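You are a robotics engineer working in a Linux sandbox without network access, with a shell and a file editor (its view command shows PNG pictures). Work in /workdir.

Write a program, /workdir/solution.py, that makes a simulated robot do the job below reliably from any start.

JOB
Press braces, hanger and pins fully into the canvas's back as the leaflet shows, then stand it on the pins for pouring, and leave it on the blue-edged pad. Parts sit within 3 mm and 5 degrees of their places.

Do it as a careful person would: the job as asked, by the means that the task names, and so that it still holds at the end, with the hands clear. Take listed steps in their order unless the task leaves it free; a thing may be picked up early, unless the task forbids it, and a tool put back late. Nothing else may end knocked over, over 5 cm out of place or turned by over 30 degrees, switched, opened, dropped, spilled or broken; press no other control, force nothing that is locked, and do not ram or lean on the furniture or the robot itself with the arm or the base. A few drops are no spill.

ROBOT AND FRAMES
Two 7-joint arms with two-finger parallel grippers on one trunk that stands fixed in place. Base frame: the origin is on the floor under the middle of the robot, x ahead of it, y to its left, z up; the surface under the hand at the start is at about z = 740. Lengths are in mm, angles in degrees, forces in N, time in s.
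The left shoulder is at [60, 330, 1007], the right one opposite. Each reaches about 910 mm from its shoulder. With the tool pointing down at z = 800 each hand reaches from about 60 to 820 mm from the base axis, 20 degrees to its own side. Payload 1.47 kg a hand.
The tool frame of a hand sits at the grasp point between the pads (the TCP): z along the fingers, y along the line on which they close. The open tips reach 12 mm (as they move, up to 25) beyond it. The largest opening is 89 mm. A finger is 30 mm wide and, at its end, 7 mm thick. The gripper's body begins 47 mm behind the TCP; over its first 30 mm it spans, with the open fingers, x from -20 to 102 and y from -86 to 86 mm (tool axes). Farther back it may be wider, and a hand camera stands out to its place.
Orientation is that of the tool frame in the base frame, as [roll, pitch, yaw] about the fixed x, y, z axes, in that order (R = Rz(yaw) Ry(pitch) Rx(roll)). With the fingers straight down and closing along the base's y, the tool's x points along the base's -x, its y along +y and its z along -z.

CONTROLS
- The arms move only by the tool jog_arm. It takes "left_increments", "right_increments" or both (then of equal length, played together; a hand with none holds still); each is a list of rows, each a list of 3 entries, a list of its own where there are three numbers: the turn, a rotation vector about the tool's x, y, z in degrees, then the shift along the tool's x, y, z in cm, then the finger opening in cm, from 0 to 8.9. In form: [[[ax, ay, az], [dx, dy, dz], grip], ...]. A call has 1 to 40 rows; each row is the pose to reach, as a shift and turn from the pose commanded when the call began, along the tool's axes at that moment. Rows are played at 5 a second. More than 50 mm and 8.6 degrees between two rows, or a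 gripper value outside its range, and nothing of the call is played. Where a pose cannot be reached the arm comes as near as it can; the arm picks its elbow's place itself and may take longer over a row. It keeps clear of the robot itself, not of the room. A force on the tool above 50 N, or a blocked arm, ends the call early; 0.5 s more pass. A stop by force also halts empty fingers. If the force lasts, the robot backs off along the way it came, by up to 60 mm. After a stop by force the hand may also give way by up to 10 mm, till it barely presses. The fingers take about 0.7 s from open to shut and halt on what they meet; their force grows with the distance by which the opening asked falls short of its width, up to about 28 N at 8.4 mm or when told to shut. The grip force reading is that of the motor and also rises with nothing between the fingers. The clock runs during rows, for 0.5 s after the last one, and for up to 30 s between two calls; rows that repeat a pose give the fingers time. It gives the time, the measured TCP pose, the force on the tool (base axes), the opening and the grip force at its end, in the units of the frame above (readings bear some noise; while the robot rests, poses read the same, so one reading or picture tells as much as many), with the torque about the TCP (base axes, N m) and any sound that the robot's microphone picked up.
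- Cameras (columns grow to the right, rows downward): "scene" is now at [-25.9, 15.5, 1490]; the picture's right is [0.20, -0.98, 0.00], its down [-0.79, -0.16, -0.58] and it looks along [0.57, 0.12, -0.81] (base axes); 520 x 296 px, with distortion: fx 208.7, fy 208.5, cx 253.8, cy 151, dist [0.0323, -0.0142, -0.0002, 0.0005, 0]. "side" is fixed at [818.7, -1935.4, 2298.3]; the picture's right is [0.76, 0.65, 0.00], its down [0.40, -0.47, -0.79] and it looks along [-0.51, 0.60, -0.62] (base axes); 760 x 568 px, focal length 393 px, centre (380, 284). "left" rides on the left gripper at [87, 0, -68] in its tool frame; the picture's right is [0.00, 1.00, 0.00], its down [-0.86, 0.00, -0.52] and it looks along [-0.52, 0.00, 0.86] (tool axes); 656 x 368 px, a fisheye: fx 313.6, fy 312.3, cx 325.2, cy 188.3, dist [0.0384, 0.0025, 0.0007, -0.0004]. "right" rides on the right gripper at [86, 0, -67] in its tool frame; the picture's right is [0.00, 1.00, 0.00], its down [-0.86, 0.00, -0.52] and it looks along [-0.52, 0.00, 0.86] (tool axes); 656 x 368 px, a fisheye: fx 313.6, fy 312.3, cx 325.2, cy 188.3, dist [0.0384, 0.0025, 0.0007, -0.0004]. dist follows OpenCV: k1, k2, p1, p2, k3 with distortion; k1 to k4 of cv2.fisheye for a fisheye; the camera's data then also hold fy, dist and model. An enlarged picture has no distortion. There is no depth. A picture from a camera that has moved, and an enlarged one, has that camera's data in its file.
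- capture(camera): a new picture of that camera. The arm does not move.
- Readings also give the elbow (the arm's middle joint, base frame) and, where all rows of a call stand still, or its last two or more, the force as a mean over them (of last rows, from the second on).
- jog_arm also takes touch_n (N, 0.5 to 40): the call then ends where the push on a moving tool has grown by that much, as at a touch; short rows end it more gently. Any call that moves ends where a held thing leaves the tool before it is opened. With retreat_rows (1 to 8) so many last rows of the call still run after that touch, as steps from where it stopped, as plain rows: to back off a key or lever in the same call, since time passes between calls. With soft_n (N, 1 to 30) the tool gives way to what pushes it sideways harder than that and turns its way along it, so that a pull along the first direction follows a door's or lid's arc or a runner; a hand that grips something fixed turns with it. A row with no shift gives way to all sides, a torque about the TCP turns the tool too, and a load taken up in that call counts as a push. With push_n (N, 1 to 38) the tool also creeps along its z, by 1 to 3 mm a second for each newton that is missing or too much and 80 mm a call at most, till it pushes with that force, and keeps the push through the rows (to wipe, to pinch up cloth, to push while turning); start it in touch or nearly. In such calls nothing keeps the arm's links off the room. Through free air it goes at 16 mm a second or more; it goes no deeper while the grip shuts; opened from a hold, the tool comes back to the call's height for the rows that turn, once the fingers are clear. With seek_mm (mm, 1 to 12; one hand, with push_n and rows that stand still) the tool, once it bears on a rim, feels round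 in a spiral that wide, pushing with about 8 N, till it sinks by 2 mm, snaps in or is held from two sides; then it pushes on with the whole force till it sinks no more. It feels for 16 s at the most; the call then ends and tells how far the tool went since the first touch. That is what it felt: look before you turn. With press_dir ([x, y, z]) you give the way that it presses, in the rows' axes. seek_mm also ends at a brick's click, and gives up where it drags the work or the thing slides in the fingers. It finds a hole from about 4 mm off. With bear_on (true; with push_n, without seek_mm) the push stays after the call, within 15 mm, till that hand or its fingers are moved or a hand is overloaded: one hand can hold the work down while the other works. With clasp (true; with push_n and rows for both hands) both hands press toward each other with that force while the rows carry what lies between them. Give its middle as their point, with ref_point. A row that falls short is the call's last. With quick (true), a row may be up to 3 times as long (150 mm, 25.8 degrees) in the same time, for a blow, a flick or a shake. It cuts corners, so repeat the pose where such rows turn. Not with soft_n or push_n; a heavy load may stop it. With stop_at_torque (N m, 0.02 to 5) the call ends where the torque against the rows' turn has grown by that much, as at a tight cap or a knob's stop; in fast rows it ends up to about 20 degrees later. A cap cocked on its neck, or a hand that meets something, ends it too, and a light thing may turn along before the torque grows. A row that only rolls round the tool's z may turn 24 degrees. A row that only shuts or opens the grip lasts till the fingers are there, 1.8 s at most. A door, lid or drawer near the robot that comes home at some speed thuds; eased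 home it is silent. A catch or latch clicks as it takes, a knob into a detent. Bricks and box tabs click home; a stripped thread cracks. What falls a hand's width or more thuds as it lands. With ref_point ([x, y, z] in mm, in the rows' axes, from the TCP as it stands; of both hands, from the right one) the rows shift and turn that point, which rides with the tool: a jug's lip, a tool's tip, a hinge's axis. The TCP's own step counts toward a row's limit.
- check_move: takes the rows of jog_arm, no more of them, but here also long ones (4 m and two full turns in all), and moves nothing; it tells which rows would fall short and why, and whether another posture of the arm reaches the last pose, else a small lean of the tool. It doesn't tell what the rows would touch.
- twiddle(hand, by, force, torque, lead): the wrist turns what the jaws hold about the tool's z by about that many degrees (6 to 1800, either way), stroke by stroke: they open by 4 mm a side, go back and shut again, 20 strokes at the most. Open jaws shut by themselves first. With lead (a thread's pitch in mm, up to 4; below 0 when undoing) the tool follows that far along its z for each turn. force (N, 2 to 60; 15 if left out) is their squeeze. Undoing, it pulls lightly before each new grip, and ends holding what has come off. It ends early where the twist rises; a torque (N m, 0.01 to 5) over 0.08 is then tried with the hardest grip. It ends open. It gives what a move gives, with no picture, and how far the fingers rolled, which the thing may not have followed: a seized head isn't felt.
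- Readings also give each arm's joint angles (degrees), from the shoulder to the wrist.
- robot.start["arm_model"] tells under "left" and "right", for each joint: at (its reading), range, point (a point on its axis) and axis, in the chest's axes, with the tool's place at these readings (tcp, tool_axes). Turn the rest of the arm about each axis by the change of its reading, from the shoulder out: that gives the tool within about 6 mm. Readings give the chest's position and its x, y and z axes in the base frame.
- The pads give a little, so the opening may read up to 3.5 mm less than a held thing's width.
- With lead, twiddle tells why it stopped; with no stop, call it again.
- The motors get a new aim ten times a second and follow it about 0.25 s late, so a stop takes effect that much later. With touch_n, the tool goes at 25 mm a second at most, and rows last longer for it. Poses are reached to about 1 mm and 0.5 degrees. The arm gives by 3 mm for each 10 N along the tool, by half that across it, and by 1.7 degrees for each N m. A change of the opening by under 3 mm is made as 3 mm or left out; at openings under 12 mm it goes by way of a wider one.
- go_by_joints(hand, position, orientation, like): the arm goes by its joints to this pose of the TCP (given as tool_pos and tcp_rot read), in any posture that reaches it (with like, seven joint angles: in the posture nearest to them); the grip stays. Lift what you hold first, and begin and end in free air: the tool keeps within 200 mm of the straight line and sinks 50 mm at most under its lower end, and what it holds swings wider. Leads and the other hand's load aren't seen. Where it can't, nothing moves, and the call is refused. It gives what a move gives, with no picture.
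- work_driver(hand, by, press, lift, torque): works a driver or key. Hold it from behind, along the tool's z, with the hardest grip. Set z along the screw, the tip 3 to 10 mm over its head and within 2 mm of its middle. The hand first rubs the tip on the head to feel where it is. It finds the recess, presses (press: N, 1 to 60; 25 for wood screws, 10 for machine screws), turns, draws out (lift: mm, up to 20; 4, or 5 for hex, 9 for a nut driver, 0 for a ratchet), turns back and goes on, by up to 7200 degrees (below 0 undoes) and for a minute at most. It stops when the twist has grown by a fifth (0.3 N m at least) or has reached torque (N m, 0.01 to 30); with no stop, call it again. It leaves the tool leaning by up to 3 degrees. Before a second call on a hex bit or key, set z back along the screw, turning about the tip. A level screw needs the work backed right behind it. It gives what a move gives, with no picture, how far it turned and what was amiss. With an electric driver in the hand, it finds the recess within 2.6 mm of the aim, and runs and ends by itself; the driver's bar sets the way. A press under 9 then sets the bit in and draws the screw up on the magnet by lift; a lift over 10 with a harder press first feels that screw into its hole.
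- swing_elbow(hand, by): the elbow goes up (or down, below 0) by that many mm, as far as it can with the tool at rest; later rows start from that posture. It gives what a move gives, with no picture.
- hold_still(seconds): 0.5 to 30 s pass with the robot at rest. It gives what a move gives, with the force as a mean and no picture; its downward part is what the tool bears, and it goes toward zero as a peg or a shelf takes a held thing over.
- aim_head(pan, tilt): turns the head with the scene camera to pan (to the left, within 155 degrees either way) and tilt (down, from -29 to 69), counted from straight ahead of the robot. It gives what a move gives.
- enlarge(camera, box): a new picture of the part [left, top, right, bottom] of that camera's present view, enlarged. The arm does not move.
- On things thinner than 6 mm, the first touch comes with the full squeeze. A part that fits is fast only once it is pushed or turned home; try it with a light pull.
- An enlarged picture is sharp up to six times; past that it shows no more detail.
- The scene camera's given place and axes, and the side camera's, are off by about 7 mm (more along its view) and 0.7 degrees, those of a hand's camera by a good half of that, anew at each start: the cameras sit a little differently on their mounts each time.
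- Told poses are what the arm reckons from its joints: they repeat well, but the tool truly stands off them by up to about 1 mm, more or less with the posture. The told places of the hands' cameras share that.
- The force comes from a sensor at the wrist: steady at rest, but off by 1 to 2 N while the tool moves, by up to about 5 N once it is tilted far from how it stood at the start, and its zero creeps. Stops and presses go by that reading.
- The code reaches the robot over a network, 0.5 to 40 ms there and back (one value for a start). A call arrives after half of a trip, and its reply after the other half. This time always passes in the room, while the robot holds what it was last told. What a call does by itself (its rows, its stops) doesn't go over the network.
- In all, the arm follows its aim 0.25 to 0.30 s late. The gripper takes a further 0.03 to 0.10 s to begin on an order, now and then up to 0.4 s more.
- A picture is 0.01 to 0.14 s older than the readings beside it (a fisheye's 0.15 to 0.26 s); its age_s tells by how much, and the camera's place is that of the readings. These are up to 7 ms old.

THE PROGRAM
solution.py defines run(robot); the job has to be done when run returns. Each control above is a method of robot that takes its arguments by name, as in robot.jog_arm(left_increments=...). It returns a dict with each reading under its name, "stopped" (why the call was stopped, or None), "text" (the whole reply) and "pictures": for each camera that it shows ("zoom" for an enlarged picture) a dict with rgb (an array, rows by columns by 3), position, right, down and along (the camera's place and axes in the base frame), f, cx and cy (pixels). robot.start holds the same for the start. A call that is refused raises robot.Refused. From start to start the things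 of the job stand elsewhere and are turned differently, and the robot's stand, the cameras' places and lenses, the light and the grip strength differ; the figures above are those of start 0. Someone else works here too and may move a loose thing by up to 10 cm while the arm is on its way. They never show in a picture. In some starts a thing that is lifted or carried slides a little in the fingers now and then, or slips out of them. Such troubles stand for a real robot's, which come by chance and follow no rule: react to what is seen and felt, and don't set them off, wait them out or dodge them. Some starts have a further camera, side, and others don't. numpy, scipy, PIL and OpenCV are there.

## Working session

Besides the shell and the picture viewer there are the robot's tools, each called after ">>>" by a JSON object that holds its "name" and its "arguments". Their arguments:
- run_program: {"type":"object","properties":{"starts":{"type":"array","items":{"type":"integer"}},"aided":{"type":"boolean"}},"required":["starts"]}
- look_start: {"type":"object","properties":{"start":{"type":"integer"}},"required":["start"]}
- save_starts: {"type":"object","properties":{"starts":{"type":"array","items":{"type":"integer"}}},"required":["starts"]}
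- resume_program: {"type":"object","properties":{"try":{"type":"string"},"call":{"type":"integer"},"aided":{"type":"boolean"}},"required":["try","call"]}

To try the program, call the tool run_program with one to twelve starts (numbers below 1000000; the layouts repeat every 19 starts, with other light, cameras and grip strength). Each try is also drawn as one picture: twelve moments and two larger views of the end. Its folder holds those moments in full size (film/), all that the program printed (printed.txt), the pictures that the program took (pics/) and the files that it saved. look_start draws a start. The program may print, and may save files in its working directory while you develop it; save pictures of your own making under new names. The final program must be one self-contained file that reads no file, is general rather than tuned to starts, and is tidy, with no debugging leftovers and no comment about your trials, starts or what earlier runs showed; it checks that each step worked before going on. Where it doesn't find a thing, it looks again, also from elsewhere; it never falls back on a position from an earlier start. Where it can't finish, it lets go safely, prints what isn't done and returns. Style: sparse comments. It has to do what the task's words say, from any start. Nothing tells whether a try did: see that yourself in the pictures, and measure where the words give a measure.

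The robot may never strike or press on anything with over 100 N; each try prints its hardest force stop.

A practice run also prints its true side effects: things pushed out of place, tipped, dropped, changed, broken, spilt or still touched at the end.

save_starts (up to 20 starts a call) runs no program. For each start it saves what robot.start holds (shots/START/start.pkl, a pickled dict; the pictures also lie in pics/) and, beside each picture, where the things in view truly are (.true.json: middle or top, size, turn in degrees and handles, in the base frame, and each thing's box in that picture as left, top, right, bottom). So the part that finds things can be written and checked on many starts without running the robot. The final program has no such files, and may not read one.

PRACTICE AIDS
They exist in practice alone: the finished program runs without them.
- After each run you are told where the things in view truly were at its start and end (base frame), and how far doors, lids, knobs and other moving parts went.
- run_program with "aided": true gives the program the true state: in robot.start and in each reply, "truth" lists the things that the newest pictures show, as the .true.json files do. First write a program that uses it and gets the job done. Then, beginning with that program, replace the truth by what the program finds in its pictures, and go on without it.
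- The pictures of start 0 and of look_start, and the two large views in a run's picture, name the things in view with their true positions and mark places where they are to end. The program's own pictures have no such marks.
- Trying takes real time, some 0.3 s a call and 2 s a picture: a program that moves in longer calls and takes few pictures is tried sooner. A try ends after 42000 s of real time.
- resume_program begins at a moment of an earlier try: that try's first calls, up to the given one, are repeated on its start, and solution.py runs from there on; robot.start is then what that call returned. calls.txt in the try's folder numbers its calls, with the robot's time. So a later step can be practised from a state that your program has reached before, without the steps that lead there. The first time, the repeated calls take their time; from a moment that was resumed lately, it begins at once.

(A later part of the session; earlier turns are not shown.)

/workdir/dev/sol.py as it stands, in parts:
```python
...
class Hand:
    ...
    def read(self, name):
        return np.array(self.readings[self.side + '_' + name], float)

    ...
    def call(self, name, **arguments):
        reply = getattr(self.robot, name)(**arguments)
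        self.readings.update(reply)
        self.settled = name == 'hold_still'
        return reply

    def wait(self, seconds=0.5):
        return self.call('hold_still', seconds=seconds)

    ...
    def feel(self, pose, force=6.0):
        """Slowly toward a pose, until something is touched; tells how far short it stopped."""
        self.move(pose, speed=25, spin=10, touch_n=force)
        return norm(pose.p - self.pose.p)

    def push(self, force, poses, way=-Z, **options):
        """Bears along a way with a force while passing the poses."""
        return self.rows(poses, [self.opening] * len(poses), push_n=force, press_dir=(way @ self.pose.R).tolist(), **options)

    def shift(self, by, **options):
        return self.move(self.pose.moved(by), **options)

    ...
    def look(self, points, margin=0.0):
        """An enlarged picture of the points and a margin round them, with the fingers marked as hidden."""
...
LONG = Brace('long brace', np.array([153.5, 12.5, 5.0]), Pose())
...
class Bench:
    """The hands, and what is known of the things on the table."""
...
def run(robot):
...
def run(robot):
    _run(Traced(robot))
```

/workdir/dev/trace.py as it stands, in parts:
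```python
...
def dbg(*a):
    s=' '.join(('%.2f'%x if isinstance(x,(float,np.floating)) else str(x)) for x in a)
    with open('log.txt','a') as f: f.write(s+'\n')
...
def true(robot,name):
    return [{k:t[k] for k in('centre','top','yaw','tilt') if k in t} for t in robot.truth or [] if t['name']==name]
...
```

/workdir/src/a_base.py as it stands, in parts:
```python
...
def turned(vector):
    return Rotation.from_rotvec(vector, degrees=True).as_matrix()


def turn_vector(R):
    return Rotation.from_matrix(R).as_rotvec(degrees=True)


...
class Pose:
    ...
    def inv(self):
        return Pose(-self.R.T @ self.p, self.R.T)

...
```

```bash
cd /workdir && cat src/e_sight_pin.py src/f_bench.py
```

```text
# A pin's frame: origin under its flange, z toward its head. The profile gives radius and height.
PIN_PROFILE = np.array([(0, 0), (9.1, 0), (9.1, 3.05), (5.95, 5.85), (6.4, 21.8), (10.8, 26.8), (11.2, 31.0),
                        (10.5, 31.75), (0, 31.75)])
PIN_HEIGHT, NEEDLE = 31.75, 11.2


def redness(rgb):
    red = (rgb[..., 0] - 2 * rgb[..., 1] + rgb[..., 2]) / (rgb[..., 0] + rgb[..., 1] + 25)
    return red - np.median(red[red < 0.2])


def off_pin(points):
    """How far points in a pin's frame lie outside its body."""
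    q = np.stack([np.hypot(points[..., 0], points[..., 1]), points[..., 2]], -1)[..., None, :]
    a, step = PIN_PROFILE[:-1], np.diff(PIN_PROFILE, axis=0)
    share = np.clip(((q - a) * step).sum(-1) / (step ** 2).sum(1), 0, 1)
    distance = np.linalg.norm(q - a - share[..., None] * step, axis=-1).min(-1)
    inside = q[..., 0, 0] < np.interp(q[..., 0, 1], PIN_PROFILE[1:-1, 1], PIN_PROFILE[1:-1, 0], left=-1, right=-1)
    return np.where(inside, -distance, distance)


@lru_cache(maxsize=8)
def red_rims(picture):
    red = cv2.GaussianBlur(redness(picture.rgb), (0, 0), 1.0) > 0.11
    return cv2.findContours(red.astype(np.uint8), cv2.RETR_EXTERNAL, cv2.CHAIN_APPROX_NONE)[0]


def red_rays(picture, place, radius, count):
    """Lines of sight along the rims of red things near a place."""
    scale = picture.f / norm(place - picture.camera.p)
    rims = [r[:, 0] for r in red_rims(picture) if len(r) > 25 * scale]
    if not rims:
        return np.zeros((0, 3))
    uv = np.vstack(rims).astype(float)
    tangent = np.vstack([np.roll(r, -3, 0) - np.roll(r, 3, 0) for r in rims]) + 1e-6
    keep = np.flatnonzero(np.linalg.norm(uv - picture.project(place), axis=1) < radius * scale)
    if not len(keep):
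        return np.zeros((0, 3))
    keep = keep[::-(-len(keep) // count)]
    uv, tangent = uv[keep], tangent[keep]
    outward = tangent[:, ::-1] * (-1, 1) / np.linalg.norm(tangent, axis=1, keepdims=True)
    span = np.clip(0.6 * scale, 2.5, 4)
    offsets = np.linspace(-span, span, 17)
    probes = uv[:, None] + offsets[:, None] * outward[:, None]
    rgb = picture.sample(probes)
    contrast = rgb[:, :1] - rgb[:, -1:]
    share = np.clip(((rgb - rgb[:, -1:]) * contrast).sum(2) / ((contrast ** 2).sum(2) + 1e-6), 0, 1)
    rays = picture.rays(uv + (span * 17 / 16 * (2 * share.mean(1) - 1))[:, None] * outward)[picture.shows(probes).all(1)]
    return rays / np.linalg.norm(rays, axis=1, keepdims=True)


def pin_misses(pin, eyes, rays):
    """By how much each line of sight misses the pin's rim."""
    eyes, rays = pin.inv()(eyes), rays @ pin.R
    depth = ((Z * PIN_HEIGHT / 2 - eyes) * rays).sum(1)
    for span in (20, 2.5, 0.3):
        depths = depth[:, None] + np.linspace(-span, span, 17)
        off = off_pin(eyes[:, None] + depths[..., None] * rays[:, None])
        depth = depths[np.arange(len(rays)), off.argmin(1)]
    return off.min(1), eyes + depth[:, None] * rays


def fit_pin(pictures, start, doubt, count=130):
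    """Fits a pin to the red rims in the pictures; tells its pose, and the share of those rims that it explains."""
    rays = [red_rays(p, pin_middle(start), 28, count) for p in pictures]
    eyes = np.vstack([np.tile(p.camera.p, (len(r), 1)) for p, r in zip(pictures, rays)])
    rays, doubt, by = np.vstack(rays), np.array(doubt, float), np.zeros(6)
    if len(rays) < 15:
        return start, 0.0

    def pose(by):
        return nudged(Pose(pin_middle(start), start.R), by) @ Pose(-Z * PIN_HEIGHT / 2)

    for reach in (6, 5, 4, 3, 2, 1.5, 1, 1, 0.7, 0.7, 0.5, 0.5):
        miss, touch = pin_misses(pose(by), eyes, rays)
        touch = pose(by)(touch)
        J = (off_pin(np.array([pose(by + 0.05 * d).inv()(touch) for d in np.eye(6)])) - miss).T / 0.05
        w = 1 / (1 + (miss / reach) ** 2) ** 2 / reach ** 2
        by = by - np.linalg.solve(J.T * w @ J + np.diag(doubt ** -2), J.T * w @ miss + by / doubt ** 2)
    miss = pin_misses(pose(by), eyes, rays)[0]
    return pose(by), float(np.mean(np.exp(-(miss / 0.8) ** 2) - (miss < -1.5)))


def lying_pin(middle, yaw, tilt=86.0):
    """A pin with its head toward the yaw."""
    return Pose(middle, turn(Z, yaw) @ turn(Y, tilt)) @ Pose(-Z * PIN_HEIGHT / 2)


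def pin_middle(pin):
    return pin(Z * PIN_HEIGHT / 2)


def find_pins(pictures, area):
    """The pins that lie or stand in an area, which has to be in at least two of the pictures."""
    grid = Grid(area.pose.moved(Z * 11), area.half, 2.0)
    spots = []
    for picture in pictures:
        rgb, shown = picture.plan_view(grid)
        red = np.clip(redness(rgb) / 0.3, 0, 1) * shown
        found = search_patch(red, grid, within(15, 7), within(20, 14), 26, range(0, 180, 15), 7, 17)
        spots += [(score, pose, picture) for score, pose in found if score > 0.35]
    pins = []
    for _, pose, picture in sorted(spots, key=lambda spot: -spot[0]):
        uv = picture.project(pose.p)
        if any(norm(picture.project(pin_middle(pin)) - uv) < 13 * picture.f / norm(pose.p - picture.camera.p) for pin in pins):
            continue
        starts = [lying_pin(picture.on_level(uv, TABLE + z), pose.yaw + a, tilt)
                  for z, tilt in ((11, 86), (22, 100)) for a in (0, 180)]
        starts.append(lying_pin(picture.on_level(uv, TABLE + 38), 0, 0))
        pin, share = max((fit_pin(pictures, s, (10, 10, 10, 25, 25, 0.01), count=50) for s in starts), key=lambda fit: fit[1])
        dbg('pin', pin_middle(pin), bearing(pin.R[:, 2]), np.degrees(np.arccos(pin.R[2, 2])), share)  #DBG
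        if share > 0.25 and all(norm(pin_middle(pin) - pin_middle(p)) > 13 for p in pins):
            pins.append(pin)
    return pins


class Bench:
    """The hands, and what is known of the things on the table."""

    def __init__(self, robot):
        self.robot, self.things = robot, {}
        readings = dict(robot.start)
        self.left, self.right = (Hand(robot, side, self.things, readings) for side in ('left', 'right'))
        self.pad = self.canvas = None
        self.scene_error = np.zeros(3)
        self.fitted, self.loose, self.pins = {}, {}, []

    def other(self, hand):
        return self.right if hand is self.left else self.left

    def use(self, hand):
        """Takes the other hand out of the way."""
        self.other(hand).park()
        return hand

    def put_canvas(self, pose):
        self.canvas = pose
        self.things['canvas'] = Box(pose @ Pose((0, 0, -THICK / 2)), np.append(CANVAS, THICK / 2))
        for name, box in self.fitted.items():
            self.things[name] = Box(pose @ box.pose, box.half)

    def scene_pictures(self):
        """Pictures from the head with the arms out of the way, first as it stands and then turned about."""
        self.left.park()
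        self.right.park()
        self.left.wait()
        for pan in (None, 0, 25, -25):
            if pan is not None:
                self.robot.aim_head(pan=pan, tilt=50)
                self.left.wait()
            picture = Picture(self.robot.enlarge(camera='scene', box=[120, 45, 390, 199])['pictures']['zoom'])
            picture.camera = picture.camera.moved(-self.scene_error)
            yield picture

    def spot_canvas(self, picture):
        score, pose = search([picture], Grid(flat(600, 50, BACK, 0), (420, 520), 4), FRAME, range(0, 180, 2))[0]
        return fit_outline([picture], pose, FRAME, (8, 4), step=8)[0] if score > 0.5 else None

    def survey(self):
        for picture in self.scene_pictures():
            score, pad = find_pad(picture)
            canvas, leaflet = self.spot_canvas(picture), find_leaflet(picture, pad)
            dbg('pad', score, pad, 'canvas', canvas, 'leaflet', leaflet)  #DBG
            if score > 0.08 and canvas and leaflet:
                break
        else:
            raise Trouble('the pad, the canvas and the leaflet were not all found')
        self.pad = fit_outline([picture], pad, PAD_EDGES, (10, 5), step=10)[0]
        self.put_leaflet(leaflet)
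        self.put_canvas(canvas)
        pictures = self.calibrate(self.left)
        if norm(canvas.p - self.canvas.p) < 45:
            self.scene_error = canvas.p - self.canvas.p
        self.put_leaflet(leaflet.moved(-self.scene_error))
        self.pad = fit_outline(pictures, self.pad.moved(-self.scene_error), PAD_EDGES, (14, 7, 3), step=10)[0]
        self.pad = flat(*self.pad.p, wrap(self.pad.yaw, 180))

    def put_leaflet(self, foot):
        self.things['leaflet'] = Box(foot @ SHEET @ Pose((0, SHEET_HALF[1], -20)), np.append(SHEET_HALF + 8, 28))

    def see_canvas(self, hand):
        """Finds the canvas, which lies on its face, from above."""
        self.use(hand)
        for attempt in range(3):
            hand.visit(self.canvas.p, 400, off=2)
            picture = hand.look(self.canvas(corners(np.append(CANVAS, 0))), 25 + 80 * attempt)
            score, pose = search([picture], Grid(Pose(self.canvas.p), 360, 3), FRAME, range(0, 180, 2))[0]
            pose, _ = fit_outline([picture], pose, FRAME, (6, 3), step=6)
            ways = [(p, find_rings(picture, p, 7)) for p in (pose, pose @ flat(0, 0, 0, 180))]
            pose, sights = max(ways, key=lambda w: len(w[1]) + 0.5 * w[0].R[:, 0] @ self.canvas.R[:, 0])
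            dbg('canvas', score, pose, [len(w[1]) for w in ways])  #DBG
            if score > 0.45:
                self.put_canvas(fit_rings(sights, pose) if len(sights) > 1 else pose)
                dbg('   ->', self.canvas, true(self.robot, 'pouring canvas'))  #DBG
                if len(ways[0][1]) != len(ways[1][1]) or 'hanger' in self.fitted:
                    return picture
            else:
                self.put_canvas(next(filter(None, map(self.spot_canvas, self.scene_pictures())), self.canvas))
        raise Trouble('the canvas was not found')

    def calibrate(self, hand):
        """Learns the camera's seat on the hand from the canvas's rings."""
        for _ in range(3):
            pictures = [self.see_canvas(hand)]
            sights, canvas = find_rings(pictures[0], self.canvas, 7), self.canvas
            near = min(canvas(PIN_HOLES), key=lambda p: abs(norm(p - hand.shoulder) - 560))
            for target, distance, azimuth, slant, margin in (
                    (canvas.p, 330, 80, 0, 220), (near, 170, 80, 0, 25), (near, 170, 0, 30, 25),
                    (near, 170, -80, 0, 25), (canvas.p, 330, -80, 0, 220), (canvas.p, 330, 0, 30, 220)):
                options = [(a, s) for a in (1, 0.75, 0.5, 0.25) for s in (0, 15, 30)]
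                hand.begin([[hand.viewpoint(target, distance, bearing(target - hand.shoulder) + a * azimuth, slant + s, 5)]
                            for a, s in options], [3 - 3 * a + s / 15 for a, s in options], fingers=True)
                pictures.append(hand.look(target, margin))
                sights += find_rings(pictures[-1], canvas, 13)
                hand.correction, canvas, agreeing = fit_camera(sights, canvas)
            dbg('calibration', len(sights), hand.correction, canvas, agreeing)  #DBG
            if agreeing >= max(15, 0.8 * len(sights)):
                self.put_canvas(canvas)
                return pictures
            hand.correction = Pose()
        raise Trouble('the %s camera could not be measured' % hand.side)

    def scan(self, hand, area):
        """Pictures from above that show each place of an area of the table twice."""
        self.use(hand)
        a, b = area.half
        pictures = []
        for x, distance, half in ((-0.46 * a, 320, 0.63 * a), (0.46 * a, 320, 0.63 * a), (0, 430, a)):
            hand.visit(area.pose((x, 0, 0)), distance, off=2)
            pictures.append(hand.look(area.pose((x, 0, 0) + corners((half, b, 0)))))
        return pictures

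    def areas(self, side):
        """Where to look for things that belong to one side of the pad: there first, then everywhere else."""
        for y, b in ((340 * side, 200), (0, 250), (600 * side, 150), (-340 * side, 200)):
            middle = self.pad @ Pose((10, y, 0))
            if abs(middle.p[1]) < 800:
                yield self.left if middle.p[1] > 100 else self.right, Box(middle, (270, b))

    def see_brace(self, brace):
        self.things.pop(brace.name, None)
        for hand, area in self.areas(1):
            for shift, distance in ((0, 440), (-100, 380), (100, 380)):
                self.use(hand).visit(area.pose((shift, 0, 0)), distance, off=2)
                picture = hand.look(area.pose(corners((*area.half, 0))))
                pose, share = find_brace(picture, brace, Grid(area.pose.moved(25 * Z), area.half, 2))
                if share > 0.65:
                    dbg('   ->', pose, true(self.robot, brace.name))  #DBG
                    self.things[brace.name] = Box(pose @ Pose(-Z * brace.half[2]), brace.half)
                    self.things.setdefault('rest of ' + brace.name, Box(flat(*pose.p[:2], TABLE + 9, pose.yaw), (112, 28, 9)))
                    return pose
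        raise Trouble('the %s was not found' % brace.name)

    def see_small_parts(self, hanger=False):
        """Finds the loose pins and their block, and tells the likely places of the hanger if asked."""
        wanted = 4 - sum(name.startswith('pin') for name in self.fitted)
        pins, hangers = [], []
        for k, (hand, area) in enumerate(self.areas(-1)):
            pictures = self.scan(hand, area)
            if k == 0:
                block = find_block(pictures, area)
                if block:
                    self.things['block'] = Box(block @ Pose(-Z * BLOCK[2]), BLOCK)
                if hanger:
                    hangers = find_hangers(pictures, area)
            known = [pin_middle(p) for p in pins] + list(self.canvas(PIN_HOLES + Z * PIN_HEIGHT / 2))
            pins += [p for p in find_pins(pictures, area) if np.linalg.norm(known - pin_middle(p), axis=1).min() > 13]
            if len(pins) >= wanted:
                break
        self.put_pins(pins)
        return hangers

    def put_pins(self, pins):
        self.pins = pins
        for name in [name for name in self.things if name.startswith('loose pin')]:
            del self.things[name]
        for k, pin in enumerate(pins):
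            self.things['loose pin %d' % k] = Box(Pose(pin_middle(pin), pin.R), (9.5, 9.5, PIN_HEIGHT / 2))

    def boxes(self, but=()):
        return [box for name, box in self.things.items() if name not in but]
```

```bash
cd /workdir && cat src/g_canvas.py src/h_brace.py dev/exp_brace.py dev/trace.py dev/build.py dev/off.py dev/m.py; cat runs/011_start10/state157.py | cut -c1-400
```

```text
def pinch(place, R, gap, depth):
    """The tool pose whose fingertips, at that gap, reach by depth past a place between them."""
    return Pose(place + R[:, 2] * (depth - tip(gap)), R)


def bar_grip(bar, offset, azimuth, lean=0.0):
    """A grip from above across one of the canvas's four bars, in the canvas's frame."""
    place = (offset, CANVAS[1 - bar % 2] - BAR / 2, 3.5 - THICK + 15 * np.sin(np.radians(abs(lean))))
    return flat(0, 0, 0, 90 * bar) @ pinch(np.array(place), tool_axes(azimuth, lean), BAR, 0)


def take_bar(bench, hand, grip):
    """Grips the canvas, starting from above the grip."""
    hand.grip(BAR + 18)
    picture = hand.look(bench.canvas(grip.p - grip.R[:, 2] * -15), 110)
    canvas, share = fit_outline([picture], bench.canvas, FRAME + POCKETS, (5, 2.5), (4, 4, 0.01, 0.01, 0.01, 1))
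    dbg('take_bar', canvas, share)  #DBG
    if share < 0.4 or canvas.apart(bench.canvas)[0] > 5:
        raise Trouble('the canvas is not where it was')
    pose = bench.canvas @ grip
    hand.go(pose.moved(20 * Z))
    if hand.feel(pose) > 3:
        raise Trouble('the fingers met something over the canvas')
    if abs(hand.grip(0) - BAR) > 3:
        raise Trouble('the canvas was missed')


def clear_place(bench, yaw, cost):
    """The cheapest place on the pad for the canvas at that yaw that keeps well clear of other things."""
    rim = along_edges(rectangle(*CANVAS, -8), 15)[0]
    boxes = bench.boxes(but=['canvas', *bench.fitted])
    nearest = np.abs(PIN_HOLES @ turn(Z, yaw)[0]).max() + 5 - PAD[0]

    def badness(pose):
        room = min(box_distance(box, pose(rim)).min() for box in boxes)
        return max(0, 40 - room) + 10 * max(0, 18 - room) + cost(pose)

    return min((bench.pad @ flat(x, y, THICK, yaw) for x in np.arange(nearest, 1, 10) for y in range(-100, 61, 10)), key=badness)


def work_place(bench, yaw):
    def cost(pose):
        far = np.linalg.norm((pose(PIN_HOLES) - bench.right.shoulder)[:, :2], axis=1).max()
        return max(0, far - 800) / 4 + abs(pose.p[0] - 520) / 20 + abs(pose.p[1] - bench.pad.p[1]) / 20

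    return clear_place(bench, yaw, cost)


def carry_canvas(bench, goal):
    """Lifts the canvas by a bar and lays it at the goal; tells whether a hand could do that in one go."""
    start, lift = bench.canvas, 38 * Z
    swing = np.append(bench.pad((-70, 0, 0))[0], goal.p[1:]) + lift
    twist = wrap(goal.yaw - start.yaw)
    paths = []
    for angle in [twist] + [twist - np.sign(twist) * 360] * (abs(twist) > 150):
        turning = [flat(*swing, start.yaw + a) for a in np.linspace(0, angle, 7)] if abs(angle) > 12 else []
        paths.append([start.moved(60 * Z), start, start.moved(lift), *turning, goal.moved(lift), goal])
    grips = [(bar_grip(bar, s * offset, azimuth, lean), bar % 2 + offset / 50 + abs(lean) / 8)
             for bar in range(4) for offset in ((46, 85), (34, 65))[bar % 2] for s in (1, -1)
             for azimuth in (0, 180) for lean in (0, 15, -15)]
    boxes = bench.boxes(but=['canvas'])
    options = [(path, grip, cost) for path in paths for grip, cost in grips
               if finger_room([start @ grip, goal @ grip], BAR + 18, boxes).min() > 2]
    for hand in (bench.left, bench.right):
        found = hand.plan([[pose @ grip for pose in path] for path, grip, _ in options], [o[2] for o in options],
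                          BAR + 18, skip=['canvas', *bench.fitted])
        if found:
            break
    else:
        return False
    path, grip, _ = options[found[0]]
    bench.use(hand).travel(path[0] @ grip, found[1])
    take_bar(bench, hand, grip)
    hand.go(*[pose @ grip for pose in path[2:-1]], (goal @ grip).moved(8 * Z), speed=100, spin=25)
    hand.feel(goal @ grip, 8)
    bench.put_canvas(goal)
    hand.grip(BAR + 18)
    hand.go(hand.pose.moved(60 * Z))
    return True


def lay_out_canvas(bench, yaw=90):
    """Brings the canvas to where both hands reach it, lying across in front of the robot."""
    goal = work_place(bench, yaw)
    for _ in range(4):
        bench.see_canvas(bench.left)
        length, angle = bench.canvas.apart(goal)
        dbg('lay out', goal, length, angle)  #DBG
        if length < 12 and angle < 4:
            return
        stops = sorted((work_place(bench, yaw + a) for a in (90, -90)), key=lambda stop: bench.canvas.apart(stop)[1])
        if not any(carry_canvas(bench, stop) for stop in [goal] + stops):
            break
    raise Trouble('the canvas could not be laid out')


def brace_in_view(brace, end):
    """The edges of a brace's end, and of its sides near that end."""
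    a, b, _ = brace.half
    return [((end * a, -b, 0), (end * a, b, 0))] * 4 + [((end * a, y, 0), (end * (a - 150), y, 0)) for y in (b, -b)]


def pick_brace(bench, brace):
    """Picks the brace up and brings it over its seat; tells the hand's pose in the brace's frame, and the seat."""
    hand, gap = bench.left, 2 * brace.half[1]
    lying = bench.see_brace(brace)
    grip = pinch(np.array([brace.half[0] - 75, 0, -8.0]), tool_axes(0), gap, 0)
    ways, ends = [], []
    for start in (lying, lying @ flat(0, 0, 0, 180)):
        for seat in (brace.seat, brace.seat @ flat(0, 0, 0, 180)):
            goal = bench.canvas @ seat
            high = max(start.p[2], BACK + 12) + 22
            near = flat(goal.p[0], start.p[1], high, start.yaw)
            over = flat(*goal.p[:2], high, goal.yaw)
            path = [start.moved(45 * Z), start, flat(*start.p[:2], high, start.yaw), near]
            ways.append([pose @ grip for pose in path + [near.toward(over, k / 5) for k in range(1, 6)] + [goal]])
            ends.append((start, seat))
    k = bench.use(hand).begin(ways, gap=gap + 14)
    (start, seat), way = ends[k], ways[k]
    hand.grip(gap + 14)
    picture = hand.look(start([(brace.half[0] + 15, 0, 0), (brace.half[0] - 130, 0, 0)]), 25)
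    seen, share = fit_outline([picture], start, brace_in_view(brace, 1), (4, 2, 1), (4, 3, 3, 0.01, 0.5, 1), 2)
    dbg('pick', start, seen, share)  #DBG
    if share < 0.6:
        raise Trouble('the %s is not where it was' % brace.name)
    hand.go((seen @ grip).moved(14 * Z))
    if hand.feel(seen @ grip) > 3:
        raise Trouble('the fingers met something over the %s' % brace.name)
    if abs(hand.grip(0) - gap) > 3:
        raise Trouble('the %s was missed' % brace.name)
    held = hand.pose.inv() @ seen
    del bench.things[brace.name]
    hand.go(*way[2:-1], speed=120, spin=30)
    return held, seat


def run(robot):
    b=Bench(robot); b.survey(); b.calibrate(b.right)
    H=b.see_small_parts(hanger=True); b.things['loose hanger']=Box(H[0]@Pose((0,8,-6)),np.array([24.5,8,6]))
    b.see_brace(LONG); b.see_brace(SHORT)
    lay_out_canvas(b); state(b)
    held,seat=pick_brace(b,LONG); L=b.left
    goal=b.canvas@seat
    L.go(goal.moved(14*Z)@held.inv()); L.settle(goal.moved(14*Z)@held.inv()); 
    dbg('held',held.p.tolist(),held.R.tolist(),seat)
    L.look(goal([(175,0,0),(40,0,0)]),25); L.look(goal((148,0,0)),28); state(b)

import time as _time, pickle as _pickle
np.set_printoptions(suppress=True, linewidth=200, precision=2)
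_LOG=[]
def dbg(*a):
    s=' '.join(('%.2f'%x if isinstance(x,(float,np.floating)) else str(x)) for x in a)
    with open('log.txt','a') as f: f.write(s+'\n')
class Traced:
    def __init__(s,r): s.r=r; s.start=r.start; s.Refused=r.Refused; s.n=0; s.truth=r.start.get('truth')
    def __getattr__(s,name):
        def f(**k):
            try: r=getattr(s.r,name)(**k)
            except s.Refused as e:
                dbg('   REFUSED',name,str(e)[:200]); raise
            s.n+=1
            if r.get('truth'): s.truth=r['truth']
            if name in('jog_arm','go_by_joints'):
                side=k.get('hand') or ('left' if 'left_increments' in k else 'right')
                o={a:b for a,b in k.items() if a not in('left_increments','right_increments','hand','position','orientation','like')}
                extra=[l for l in r['text'].split('\n') if not l.startswith(('left_','right_','clock','chest','head pan','left joints','right joints'))]
                dbg('  #%d %.0fs %s %s'%(s.n,r['clock'],name[:3],side[0]),r[side+'_tool_pos'],r[side+'_tcp_rot'],'F',r[side+'_force'],'g',r[side+'_finger_gap'],'q',np.round(r[side+'_joint angles']).astype(int).tolist(),o or '',r['stopped'] or '',' | '.join(extra)[:300])
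            elif name in('enlarge','capture'):
                dbg('  #%d pic'%s.n,k)
                for p in r['pictures'].values(): cv2.imwrite('p%04d.jpg'%s.n,np.asarray(p['rgb'])[:,:,::-1],[1,93]) if False else None
            return r
        return f
def true(robot,name):
    return [{k:t[k] for k in('centre','top','yaw','tilt') if k in t} for t in robot.truth or [] if t['name']==name]
def state(b):
    _pickle.dump(dict(pad=b.pad,canvas=b.canvas,things=b.things,fitted=b.fitted,err=b.scene_error,l=b.left.correction,r=b.right.correction),open('state.pkl','wb')) if False else None
    P=lambda p:'Pose(%s,%s)'%(p.p.tolist(),p.R.tolist())
    B=lambda d:'{'+','.join('%r:Box(%s,np.array(%s))'%(k,P(v.pose),list(map(float,v.half))) for k,v in d.items())+'}'
    with open('state%d.py'%b.robot.n,'w') as f:
        f.write('def restore(b):\n b.pad=%s\n b.things.update(%s)\n b.fitted.update(%s)\n b.put_canvas(%s)\n b.scene_error=np.array(%s)\n b.left.correction=%s\n b.right.correction=%s\n for h in (b.left,b.right): h.opening=0 if h.read("gripper_force")>5 else min(h.gap,OPEN)\n'%(P(b.pad),B(b.things),B(b.fitted),P(b.canvas),b.scene_error.tolist(),P(b.left.correction),P(b.right.correction)))
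    dbg('STATE',b.robot.n)
"""build.py [experiment file] -> solution.py ; 'final' strips #DBG lines"""
import sys, glob, re
arg=sys.argv[1] if len(sys.argv)>1 else None
src=''.join(open(f).read() for f in sorted(glob.glob('/workdir/src/*.py')))
if arg=='final':
    src=''.join(l for l in src.splitlines(True) if not l.rstrip().endswith('#DBG'))
    src=re.sub(r'\n{4,}','\n\n\n',src).rstrip()+'\n'
else:
    src+=open('/workdir/dev/trace.py').read()
    if arg: src+=open(arg).read()
    src+='\n_run=run\ndef run(robot):\n    _run(Traced(robot))\n'
open('/workdir/solution.py','w').write(src); open('/workdir/dev/sol.py','w').write(src)
compile(src,'solution.py','exec')
import sys, glob, json, time
sys.path.insert(0,'/workdir/dev')
import sol
from sol import *
sol.dbg=lambda *a: print(*a)
def load(f,corr=Pose()):
    d=json.load(open(f[:-4]+'.json')); d['rgb']=cv2.imread(f)[:,:,::-1].copy(); p=Picture(d,corr); p.name=f; return p
def truth(n):
    out={}
    for f in sorted(glob.glob('/workdir/shots/%d/pics/*.true.json'%(n%19))):
        for t in json.load(open(f))['things']:
            c=t.get('centre',t.get('top'))
            l=out.setdefault(t['name'],[])
            if not any(np.allclose(c,o[0]) for o in l): l.append((np.array(c),t['yaw'],t.get('tilt')))
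    return out
SETS={int(d.split('start')[1]):sorted(glob.glob(d+'/pics/*zoom.png')) for d in glob.glob('/workdir/runs/00[67]_start*')}
def draw(p,pose=None,edges=(),im=None,col=(0,255,0),k=1):
    if im is None: im=cv2.resize(np.clip(p.rgb,0,255).astype(np.uint8)[:,:,::-1].copy(),None,fx=k,fy=k,interpolation=cv2.INTER_CUBIC)
    for e in edges:
        a,b=((p.project(pose(e))+0.5)*k-0.5)*16
        cv2.line(im,tuple(int(v) for v in a),tuple(int(v) for v in b),col,1,cv2.LINE_AA,4)
    return im
def mont(ims,cols,W=None,out='/workdir/dev/a.png'):
    if W: ims=[cv2.resize(i,None,fx=W/i.shape[1],fy=W/i.shape[1],interpolation=cv2.INTER_AREA) for i in ims]
    H=max(i.shape[0] for i in ims); W=max(i.shape[1] for i in ims)
    ims=[cv2.copyMakeBorder(i,0,H-i.shape[0],0,W-i.shape[1],0) for i in ims]
    while len(ims)%cols: ims.append(np.zeros_like(ims[0]))
    cv2.imwrite(out,np.vstack([np.hstack(ims[k:k+cols]) for k in range(0,len(ims),cols)]))
def draw_pin(p,pin,im=None,col=(0,255,0)):
    E=[e for r,z in sol.PIN_PROFILE[1:-1] for e in loop([r*heading(a)[:2] for a in range(0,360,10)],z)]+[((0,0,0),(0,0,-NEEDLE))]
    return draw(p,pin,E,im,col)
import sys, cv2, numpy as np
out=sys.argv[1]; cols=int(sys.argv[2]); W=int(sys.argv[3]); ims=[]
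for f in sys.argv[4:]:
    rot=f.endswith(':r'); f=f[:-2] if rot else f
    im=cv2.imread(f)
    if rot: im=im[::-1,::-1].copy()
    s=W/im.shape[1]; im=cv2.resize(im,None,fx=s,fy=s,interpolation=cv2.INTER_AREA if s<1 else cv2.INTER_CUBIC)
    cv2.putText(im,f.split('/')[-1][:-4],(3,14),0,0.45,(0,255,255),1); ims.append(im)
H=max(i.shape[0] for i in ims)
ims=[cv2.copyMakeBorder(i,0,H-i.shape[0],0,W-i.shape[1],0) for i in ims]
while len(ims)%cols: ims.append(np.zeros_like(ims[0]))
cv2.imwrite(out,np.vstack([np.hstack(ims[k:k+cols]) for k in range(0,len(ims),cols)]))
def restore(b):
 b.pad=Pose([706.649053173999, -32.32102369438002, 739.9998482655598],[[0.9998815178423515, -0.015393189314608704, 0.0], [0.015393189314608704, 0.9998815178423515, 0.0], [0.0, 0.0, 1.0]])
 b.things.update({'leaflet':Box(Pose([989.6739294288745, 27.686925824777077, 863.0524158501393],[[-0.12125429653480452, 0.46600755157550716, -0.8764327455352469], [-0.9926214764807423, -0.05692635116898988, 0.10706070694599507], [-1.0203344953546191e-06, 0.8829475366165228, 0.46947166856134465]]),np.array([218.0, 158.0, 28.0])),'canvas':Box(Pose([634.4574351293994, -44.28991249644073, 748.99959824
 b.fitted.update({})
 b.put_canvas(Pose([634.4574179390663, -44.289923729117284, 757.9995982490102],[[-0.0078690463657537, -0.9999690385735177, -1.910037009990257e-06], [0.9999690385745816, -0.007869046363378129, -1.2480751729720822e-06], [1.2330063609969884e-06, -1.9197990339258896e-06, 0.999999999997397]]))
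 b.scene_error=np.array([-2.4180736856446856, 7.368896610930783, 0.00026688754780934687])
 b.left.correction=Pose([1.3225837727455574, -4.119453392563478, -4.031298897173027],[[0.9999844719283514, -0.005538522056508397, 0.0006169891456182593], [0.005543323542227747, 0.9999520474231691, -0.008073067466476536], [-0.0005722466971720896, 0.008076362277762697, 0.9999672219158365]])
 b.right.correction=Pose([3.6487027780841665, 0.5777741510754548, -1.8427278033698784],[[0.9999977150030788, -0.001132363747943967, 0.0018132128842713274], [0.0011438686010496952, 0.9999791424225785, -0.006356593775623089], [-0.0018059770886912898, 0.006358653328111219, 0.9999781527486529]])
 for h in (b.left,b.right): h.opening=0 if h.read("gripper_force")>5 else min(h.gap,OPEN)
```

```bash
cd /workdir && ls runs; ls runs/011_start10 runs/011_start10/pics | tail -30; tail -12 runs/011_start10/log.txt | cut -c1-330; python3 - <<'E'
import glob
f=sorted(glob.glob('/workdir/runs/011_start10/pics/*zoom.png'))[-2:]
import subprocess
subprocess.run(['python3','dev/m.py','dev/a.png','2','656']+f)
E
```

```text
002_start0
003_start1
004_start1
005_start1
006_start10
007_start12
007_start13
007_start14
007_start16
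007_start18
007_start3
007_start5
007_start8
008_start1
009_start10
009_start5
010_start0
010_start11
010_start12
010_start13
010_start14
010_start16
010_start17
010_start24
010_start4
010_start6
010_start7
010_start8
011_start10
098_zoom.json
098_zoom.png
104_zoom.json
104_zoom.png
109_zoom.json
109_zoom.png
115_zoom.json
115_zoom.png
120_zoom.json
120_zoom.png
127_zoom.json
127_zoom.png
131_zoom.json
131_zoom.png
134_zoom.json
134_zoom.png
140_zoom.json
140_zoom.png
157_zoom.json
157_zoom.png
161_zoom.json
161_zoom.png
166_zoom.json
166_zoom.png
174_zoom.json
174_zoom.png
185_zoom.json
185_zoom.png
186_zoom.json
186_zoom.png
  #147 197s jog l [720.1, 331.0, 798.8] [-179.8, -0.1, -8.4] F [0.2, 1.6, -0.2] g 39.20 q [2, 48, -3, 74, 2, 58, -10]   
  #148 198s jog l [719.1, 330.3, 785.6] [-179.9, -0.1, -8.3] F [0.3, -0.1, -0.2] g 39.20 q [2, 49, -3, 75, 2, 56, -10] {'touch_n': 6.0}  
  #149 200s jog l [719.1, 330.3, 785.5] [-179.9, -0.1, -8.3] F [0.2, -0.1, -0.2] g 25.20 q [2, 49, -3, 75, 2, 56, -10]   
  #150 205s jog l [634.3, 33.9, 809.1] [-179.8, 0.3, 90.2] F [-0.5, -0.1, -0.8] g 25.20 q [40, 46, -18, 79, 16, 58, 109]   
  #151 206s jog l [634.3, 33.7, 789.4] [-179.8, -0.3, 90.7] F [0.1, 0.1, -0.7] g 25.20 q [40, 48, -18, 79, 16, 56, 110]   
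  #152 207s jog l [633.9, 33.0, 788.9] [179.7, 0.2, 90.7] F [0.1, -0.1, -0.7] g 25.20 q [40, 47, -18, 80, 16, 55, 109]   
  #153 208s jog l [634.2, 34.2, 789.0] [-179.8, 0.1, 90.2] F [0.0, -0.1, -0.6] g 25.20 q [40, 48, -18, 79, 16, 56, 109]   
  #154 208s jog l [634.1, 34.2, 788.9] [-179.8, 0.1, 90.2] F [0.1, -0.1, -0.6] g 25.20 q [40, 48, -18, 79, 16, 56, 109]   
held [-77.87058937364577, -0.08746599059890059, 16.93210773379826] [[0.9999999755652724, -0.00014772118139729678, 0.00016446248200637783], [-0.0001474340470503708, -0.9999984674186507, -0.001744541072039123], [0.00016471993562240374, 0.001744516782042427, -0.9999984647630915]] <[0. 0. 0.] [0. 0. 0.]>
  #156 pic {'camera': 'left', 'box': [239, 0, 402, 368]}
  #157 pic {'camera': 'left', 'box': [233, 4, 405, 176]}
STATE 157
```

View /workdir/dev/a.png

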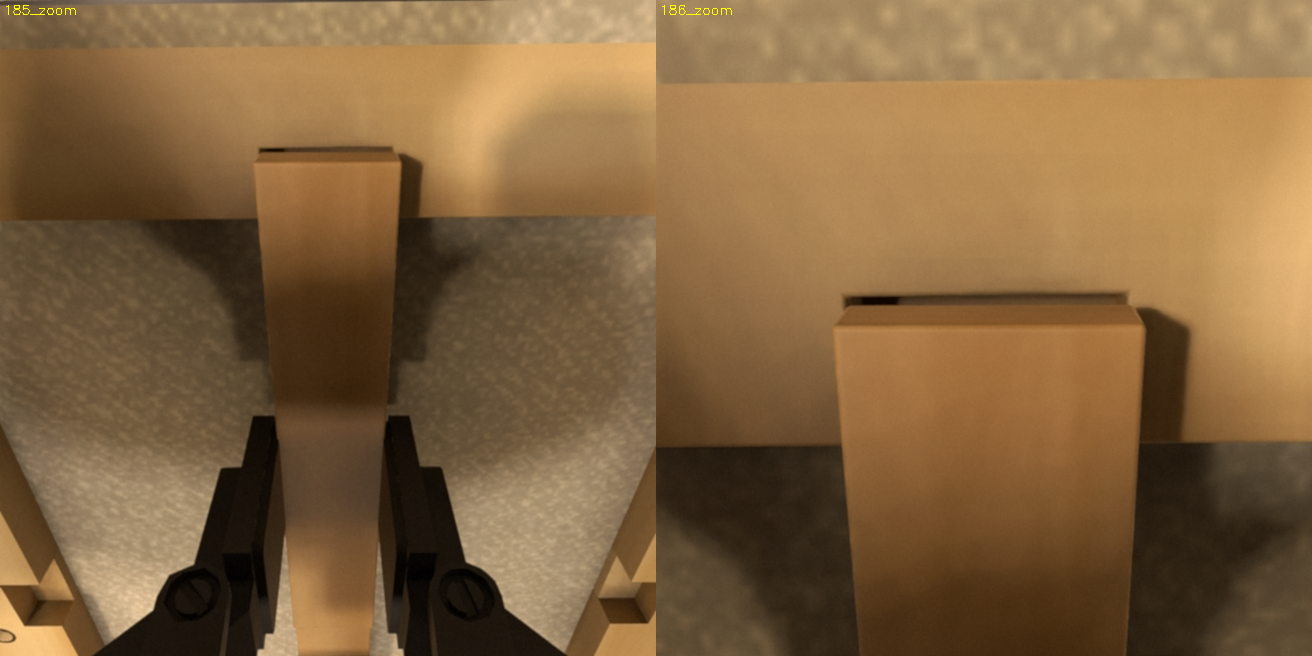

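View /workdir/start0/pics/000_scene.png

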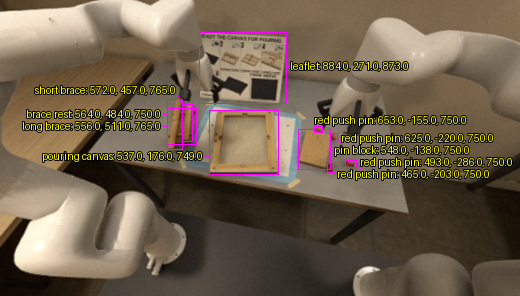

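```bash
cd /workdir && cat > dev/exp_ins.py <<'E'

def tr(robot,name):
    robot.capture(camera='scene')
    return true(robot,name)
def run(robot):
    b=Bench(robot); restore(b); L=b.left
    held=Pose([-77.87058937364577, -0.08746599059890059, 16.93210773379826],np.diag([1.,-1,-1]))
    goal=b.canvas@LONG.seat
    dbg(robot.truth)
    aim=goal@held.inv()
    dbg('aim',aim)
    dbg('short',L.feel(aim,5))
    L.wait(); dbg(L.force,L.read('torque'),tr(robot,'long brace'),true(robot,'pouring canvas'))
    L.look(goal((148,0,0)),28)
    for F in (10,20,30):
        r=L.push(F,[L.pose]*8); dbg(r['text'])
        dbg(L.force,L.read('torque'),tr(robot,'long brace'),true(robot,'pouring canvas'))
        L.look(goal((148,0,0)),28)
E
cat runs/011_start10/state157.py dev/exp_ins.py > dev/exp_tmp.py; python3 dev/build.py dev/exp_tmp.py; tail -3 runs/011_start10/calls.txt | cut -c1-200
```

```text
155 209.3 s hold_still
156 209.4 s enlarge
157 209.4 s enlarge
```

>>> {"name": "resume_program", "arguments": {"try": "011_start10", "call": 157, "aided": true}}

```text
start 10: the program crashed; ended at 209 s after 0 calls; force stops 0; side effects: brace long is still touched; picture: runs/012_start10/film.png
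truly, at the start (base frame, mm): blue-edged pad top [705.0, -30.0, 740.0], turned -90.0 degrees; pouring canvas middle [692.0, 13.0, 749.0], turned -93.0 degrees; long brace middle [643.0, 341.0, 765.0], turned -8.0 degrees; short brace middle [635.0, 286.0, 765.0], turned -98.0 degrees; sawtooth hanger middle [559.0, -430.0, 746.0], turned -57.0 degrees; red push pin middle [821.0, -363.0, 750.0], turned -32.0 degrees; red push pin middle [655.0, -488.0, 750.0], turned -24.0 degrees; red push pin middle [779.0, -418.0, 750.0], turned -5.0 degrees; red push pin middle [549.0, -325.0, 750.0], turned -151.0 degrees; pin block middle [692.0, -334.0, 750.0], turned -99.0 degrees; brace rest middle [639.0, 313.0, 750.0], turned -98.0 degrees
truly, at the end (base frame, mm): blue-edged pad top [705.0, -30.0, 740.0], turned -90.0 degrees; pouring canvas middle [635.0, -44.0, 749.0], turned 91.0 degrees; long brace middle [635.0, -43.0, 769.0], turned 90.0 degrees; short brace middle [635.0, 286.0, 765.0], turned -98.0 degrees; sawtooth hanger middle [559.0, -430.0, 746.0], turned -57.0 degrees; red push pin middle [821.0, -363.0, 750.0], turned -32.0 degrees; red push pin middle [655.0, -488.0, 750.0], turned -24.0 degrees; red push pin middle [779.0, -418.0, 750.0], turned -5.0 degrees; red push pin middle [549.0, -325.0, 750.0], turned -151.0 degrees; brace rest middle [639.0, 313.0, 750.0], turned -98.0 degrees; leaflet middle [996.0, 27.0, 873.0], turned -97.0 degrees; pin block middle [692.0, -334.0, 750.0], turned -99.0 degrees
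Traceback (most recent call last):
  File "solution.py", line 1281, in run
    _run(Traced(robot))
    ~~~~^^^^^^^^^^^^^^^
  File "solution.py", line 1265, in run
    b=Bench(robot); restore(b); L=b.left
  File "solution.py", line 919, in __init__
    self.left, self.right = (Hand(robot, side, self.things, readings) for side in ('left', 'right'))
    ^^^^^^^^^^^^^^^^^^^^^
  File "solution.py", line 919, in <genexpr>
    self.left, self.right = (Hand(robot, side, self.things, readings) for side in ('left', 'right'))
                             ~~~~^^^^^^^^^^^^^^^^^^^^^^^^^^^^^^^^^^^^
  File "solution.py", line 261, in __init__
    self.lens = start['pictures'][side]
                ~~~~~~~~~~~~~~~~~^^^^^^
KeyError: 'left'
```

```bash
cd /workdir && python3 - <<'E'
s=open('dev/trace.py').read()
s=s.replace("s.truth=r.start.get('truth')\n","""s.truth=r.start.get('truth'); s.fix()
    def fix(s):
        pics=s.start.get('pictures') or {}
        if 'left' in pics and 'right' in pics and s.start.get('clock',0)<1: return
        s.start=dict(s.start); s.start.update(s.r.hold_still(seconds=0.5))
        s.start['pictures']={k:s.r.capture(camera=k)['pictures'][k] for k in('left','right')}
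        s.n=globals().get('RESUMED',0)+3
""")
s=s.replace("f.write('def restore(b):","f.write('RESUMED=%d\\n'%b.robot.n); f.write('def restore(b):")
open('dev/trace.py','w').write(s)
E
cat > dev/x.sh <<'E'
#!/bin/bash
# x.sh statefile expfile
cd /workdir; cat "$@" > dev/exp_tmp.py; python3 dev/build.py dev/exp_tmp.py
E
chmod +x dev/x.sh; sed -i '1i RESUMED=157' runs/011_start10/state157.py; sed -i '1i RESUMED=131' runs/011_start10/state131.py; dev/x.sh runs/011_start10/state157.py dev/exp_ins.py
```

```text
(no output)
```

>>> {"name": "resume_program", "arguments": {"try": "011_start10", "call": 157, "aided": true}}

```text
start 10: the program ran to its end; ended at 222 s after 19 calls; force stops 0; side effects: pour canvas is still touched; brace long is still touched; picture: runs/013_start10/film.png
truly, at the start (base frame, mm): blue-edged pad top [705.0, -30.0, 740.0], turned -90.0 degrees; pouring canvas middle [692.0, 13.0, 749.0], turned -93.0 degrees; long brace middle [643.0, 341.0, 765.0], turned -8.0 degrees; short brace middle [635.0, 286.0, 765.0], turned -98.0 degrees; sawtooth hanger middle [559.0, -430.0, 746.0], turned -57.0 degrees; red push pin middle [821.0, -363.0, 750.0], turned -32.0 degrees; red push pin middle [655.0, -488.0, 750.0], turned -24.0 degrees; red push pin middle [779.0, -418.0, 750.0], turned -5.0 degrees; red push pin middle [549.0, -325.0, 750.0], turned -151.0 degrees; pin block middle [692.0, -334.0, 750.0], turned -99.0 degrees; brace rest middle [639.0, 313.0, 750.0], turned -98.0 degrees
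truly, at the end (base frame, mm): blue-edged pad top [705.0, -30.0, 740.0], turned -90.0 degrees; pouring canvas middle [638.0, -45.0, 749.0], turned 91.0 degrees; long brace middle [638.0, -45.0, 753.0], turned 90.0 degrees; short brace middle [635.0, 286.0, 765.0], turned -98.0 degrees; sawtooth hanger middle [559.0, -430.0, 746.0], turned -57.0 degrees; red push pin middle [821.0, -363.0, 750.0], turned -32.0 degrees; red push pin middle [655.0, -488.0, 750.0], turned -24.0 degrees; red push pin middle [779.0, -418.0, 750.0], turned -5.0 degrees; red push pin middle [549.0, -325.0, 750.0], turned -151.0 degrees; brace rest middle [639.0, 313.0, 750.0], turned -98.0 degrees; leaflet middle [996.0, 27.0, 873.0], turned -97.0 degrees; pin block middle [692.0, -334.0, 750.0], turned -99.0 degrees
```

```bash
cd /workdir && cat runs/013_start10/log.txt | cut -c1-700 | grep -v '^left_\|^right_\|^chest\|^head'; python3 dev/m.py dev/a.png 4 400 $(ls runs/013_start10/pics/*zoom.png | tail -4)
```

```text
[{'name': 'blue-edged pad', 'top': [705.0, -30.0, 740.0], 'size': [480.0, 390.0], 'yaw': -90.0}, {'name': 'pouring canvas', 'centre': [635.0, -44.0, 749.0], 'size': [356.0, 279.0, 18.0], 'yaw': 91.0, 'tilt': 0, 'foot_top_z': [740.0, 758.0]}, {'name': 'long brace', 'centre': [635.0, -43.0, 769.0], 'size': [307.0, 25.0, 10.0], 'yaw': 90.0, 'tilt': 0, 'foot_top_z': [763.0, 774.0]}, {'name': 'short brace', 'centre': [635.0, 286.0, 765.0], 'size': [25.0, 230.0, 10.0], 'yaw': -98.0, 'tilt': 0, 'foot_top_z': [760.0, 770.0]}, {'name': 'sawtooth hanger', 'centre': [559.0, -430.0, 746.0], 'size': [49.0, 12.0, 16.0], 'yaw': -57.0, 'tilt': 90, 'foot_top_z': [740.0, 752.0]}, {'name': 'red push pin', 'cen
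aim <[633.9  33.6 774.9] [180.   -0.   90.5]>
  #161 212s jog l [633.8, 33.2, 775.2] [-179.9, -0.3, 90.7] F [0.2, -0.1, -0.6] g 24.80 q [40, 49, -18, 79, 16, 54, 109] {'touch_n': 5}  
short 0.48
  #163 pic {'camera': 'scene'}
[ 0.1  0.1 -0.3] [-0.02 -0.01  0.  ] [{'centre': [635.0, -44.0, 755.0], 'yaw': 91.0, 'tilt': 0}] [{'centre': [635.0, -44.0, 749.0], 'yaw': 91.0, 'tilt': 0}]
  #164 pic {'camera': 'left', 'box': [223, 0, 420, 196]}
  #165 215s jog l [635.1, 32.4, 774.6] [179.9, -0.1, 90.6] F [-0.7, 1.3, 7.5] g 24.80 q [40, 49, -17, 79, 16, 54, 109] {'push_n': 10, 'press_dir': [-0.005235963831419579, 0.0017453044413689234, 0.9999847691815925]}  
clock: 214.9
left joints allow a turn about the tool's z of: [320.0, -80.0]
  #166 pic {'camera': 'scene'}
[-0.7  1.3  7.5] [ 0.    0.14 -0.03] [{'centre': [636.0, -45.0, 754.0], 'yaw': 91.0, 'tilt': 0}] [{'centre': [636.0, -45.0, 749.0], 'yaw': 91.0, 'tilt': 0}]
  #168 pic {'camera': 'left', 'box': [216, 0, 416, 195]}
  #169 218s jog l [635.7, 32.4, 773.9] [179.9, 0.1, 90.6] F [-8.4, 3.7, 20.0] g 24.80 q [40, 49, -17, 79, 16, 54, 109] {'push_n': 20, 'press_dir': [-0.001745328365898309, -0.0017453257076118797, 0.9999969538288951]}  
clock: 218.1
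left joints allow a turn about the tool's z of: [320.0, -80.0]
  #170 pic {'camera': 'scene'}
[-8.4  3.7 20. ] [-0.01  0.17 -0.04] [{'centre': [637.0, -45.0, 754.0], 'yaw': 91.0, 'tilt': 0}] [{'centre': [636.0, -45.0, 749.0], 'yaw': 91.0, 'tilt': 0}]
  #172 pic {'camera': 'left', 'box': [213, 0, 414, 197]}
  #173 221s jog l [636.8, 31.5, 769.2] [179.8, 0.0, 90.6] F [-11.8, 5.0, 29.8] g 24.80 q [40, 50, -17, 79, 16, 54, 109] {'push_n': 30, 'press_dir': [0.0017453283658983086, -0.0017453257076118797, 0.9999969538288952]}  heard: snap
clock: 221.3
left joints allow a turn about the tool's z of: [320.0, -80.0]
heard: snap
  #174 pic {'camera': 'scene'}
[-11.8   5.   29.8] [ 0.09  0.42 -0.07] [{'centre': [638.0, -45.0, 753.0], 'yaw': 90.0, 'tilt': 0}] [{'centre': [638.0, -45.0, 749.0], 'yaw': 91.0, 'tilt': 0}]
  #176 pic {'camera': 'left', 'box': [202, 0, 415, 204]}
```

View /workdir/dev/a.png

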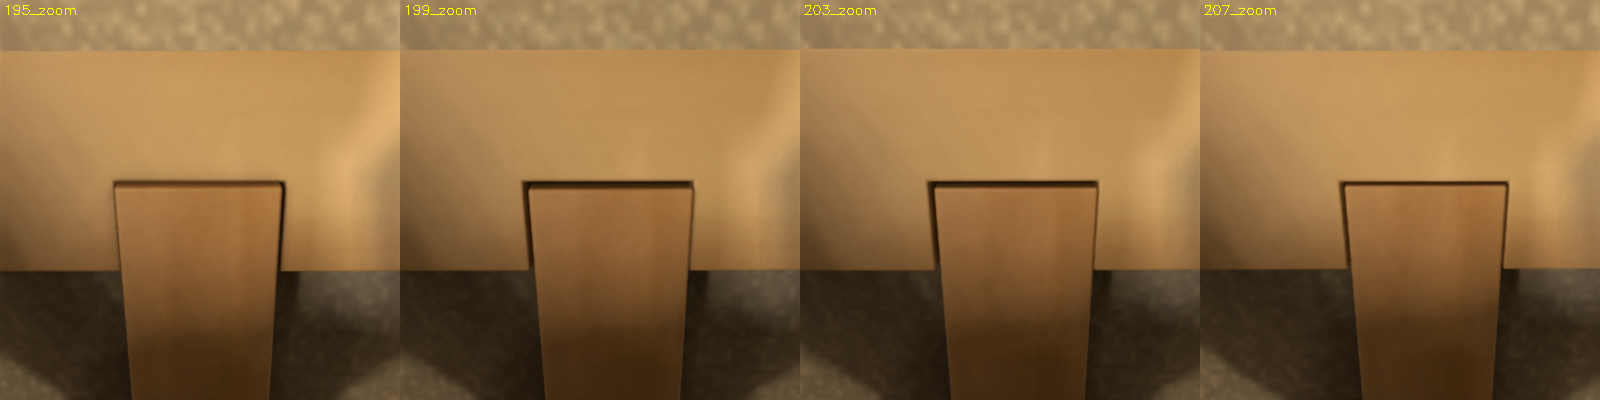

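```bash
cd /workdir && cat > dev/exp_acc.py <<'E'

def run(robot):
    b=Bench(robot); restore(b); L=b.left
    L.shift(40*Z)
    cmd=L.pose
    def step(d,rot=(0,0,0),n=1,hold=0,**o):
        nonlocal cmd
        rows=[[list(np.array(rot,float)*(k+1)/n),list(np.array(d,float)*(k+1)/n/10),0.0] for k in range(n)]
        rows+=[rows[-1]]*hold
        r=L.call('jog_arm',left_increments=rows,**o)
        cmd=cmd@Pose(d,turned(rot))
        e=cmd.inv()@L.pose
        dbg(d,rot,n,hold,o,'err',e.p,turn_vector(e.R),L.joints)
        return r
    r=step((0,0,0)); dbg(list(r.keys()))
    for k in range(3): step((0,0,0))
    for k in range(6): step((0.3,0,0))
    for k in range(6): step((-0.3,0,0))
    for k in range(4): step((0,1,0))
    for k in range(4): step((0,-1,0))
    for k in range(4): step((0,0,0),(0,0,0.2))
    for k in range(4): step((0,0,0),(0,0,-0.2))
    for k in range(3):
        step((0,0,-15),n=2); step((0,0,15),n=4)
    for k in range(2):
        step((0,0,-15),n=2,hold=5); step((0,0,15),n=4,hold=5)
    L.wait(2); step((0,0,0),hold=8)
    for k in range(2):
        step((0,0,-15),n=2); step((0,0,15),n=15,touch_n=5)
E
dev/x.sh runs/011_start10/state157.py dev/exp_acc.py
```

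```text
(no output)
```

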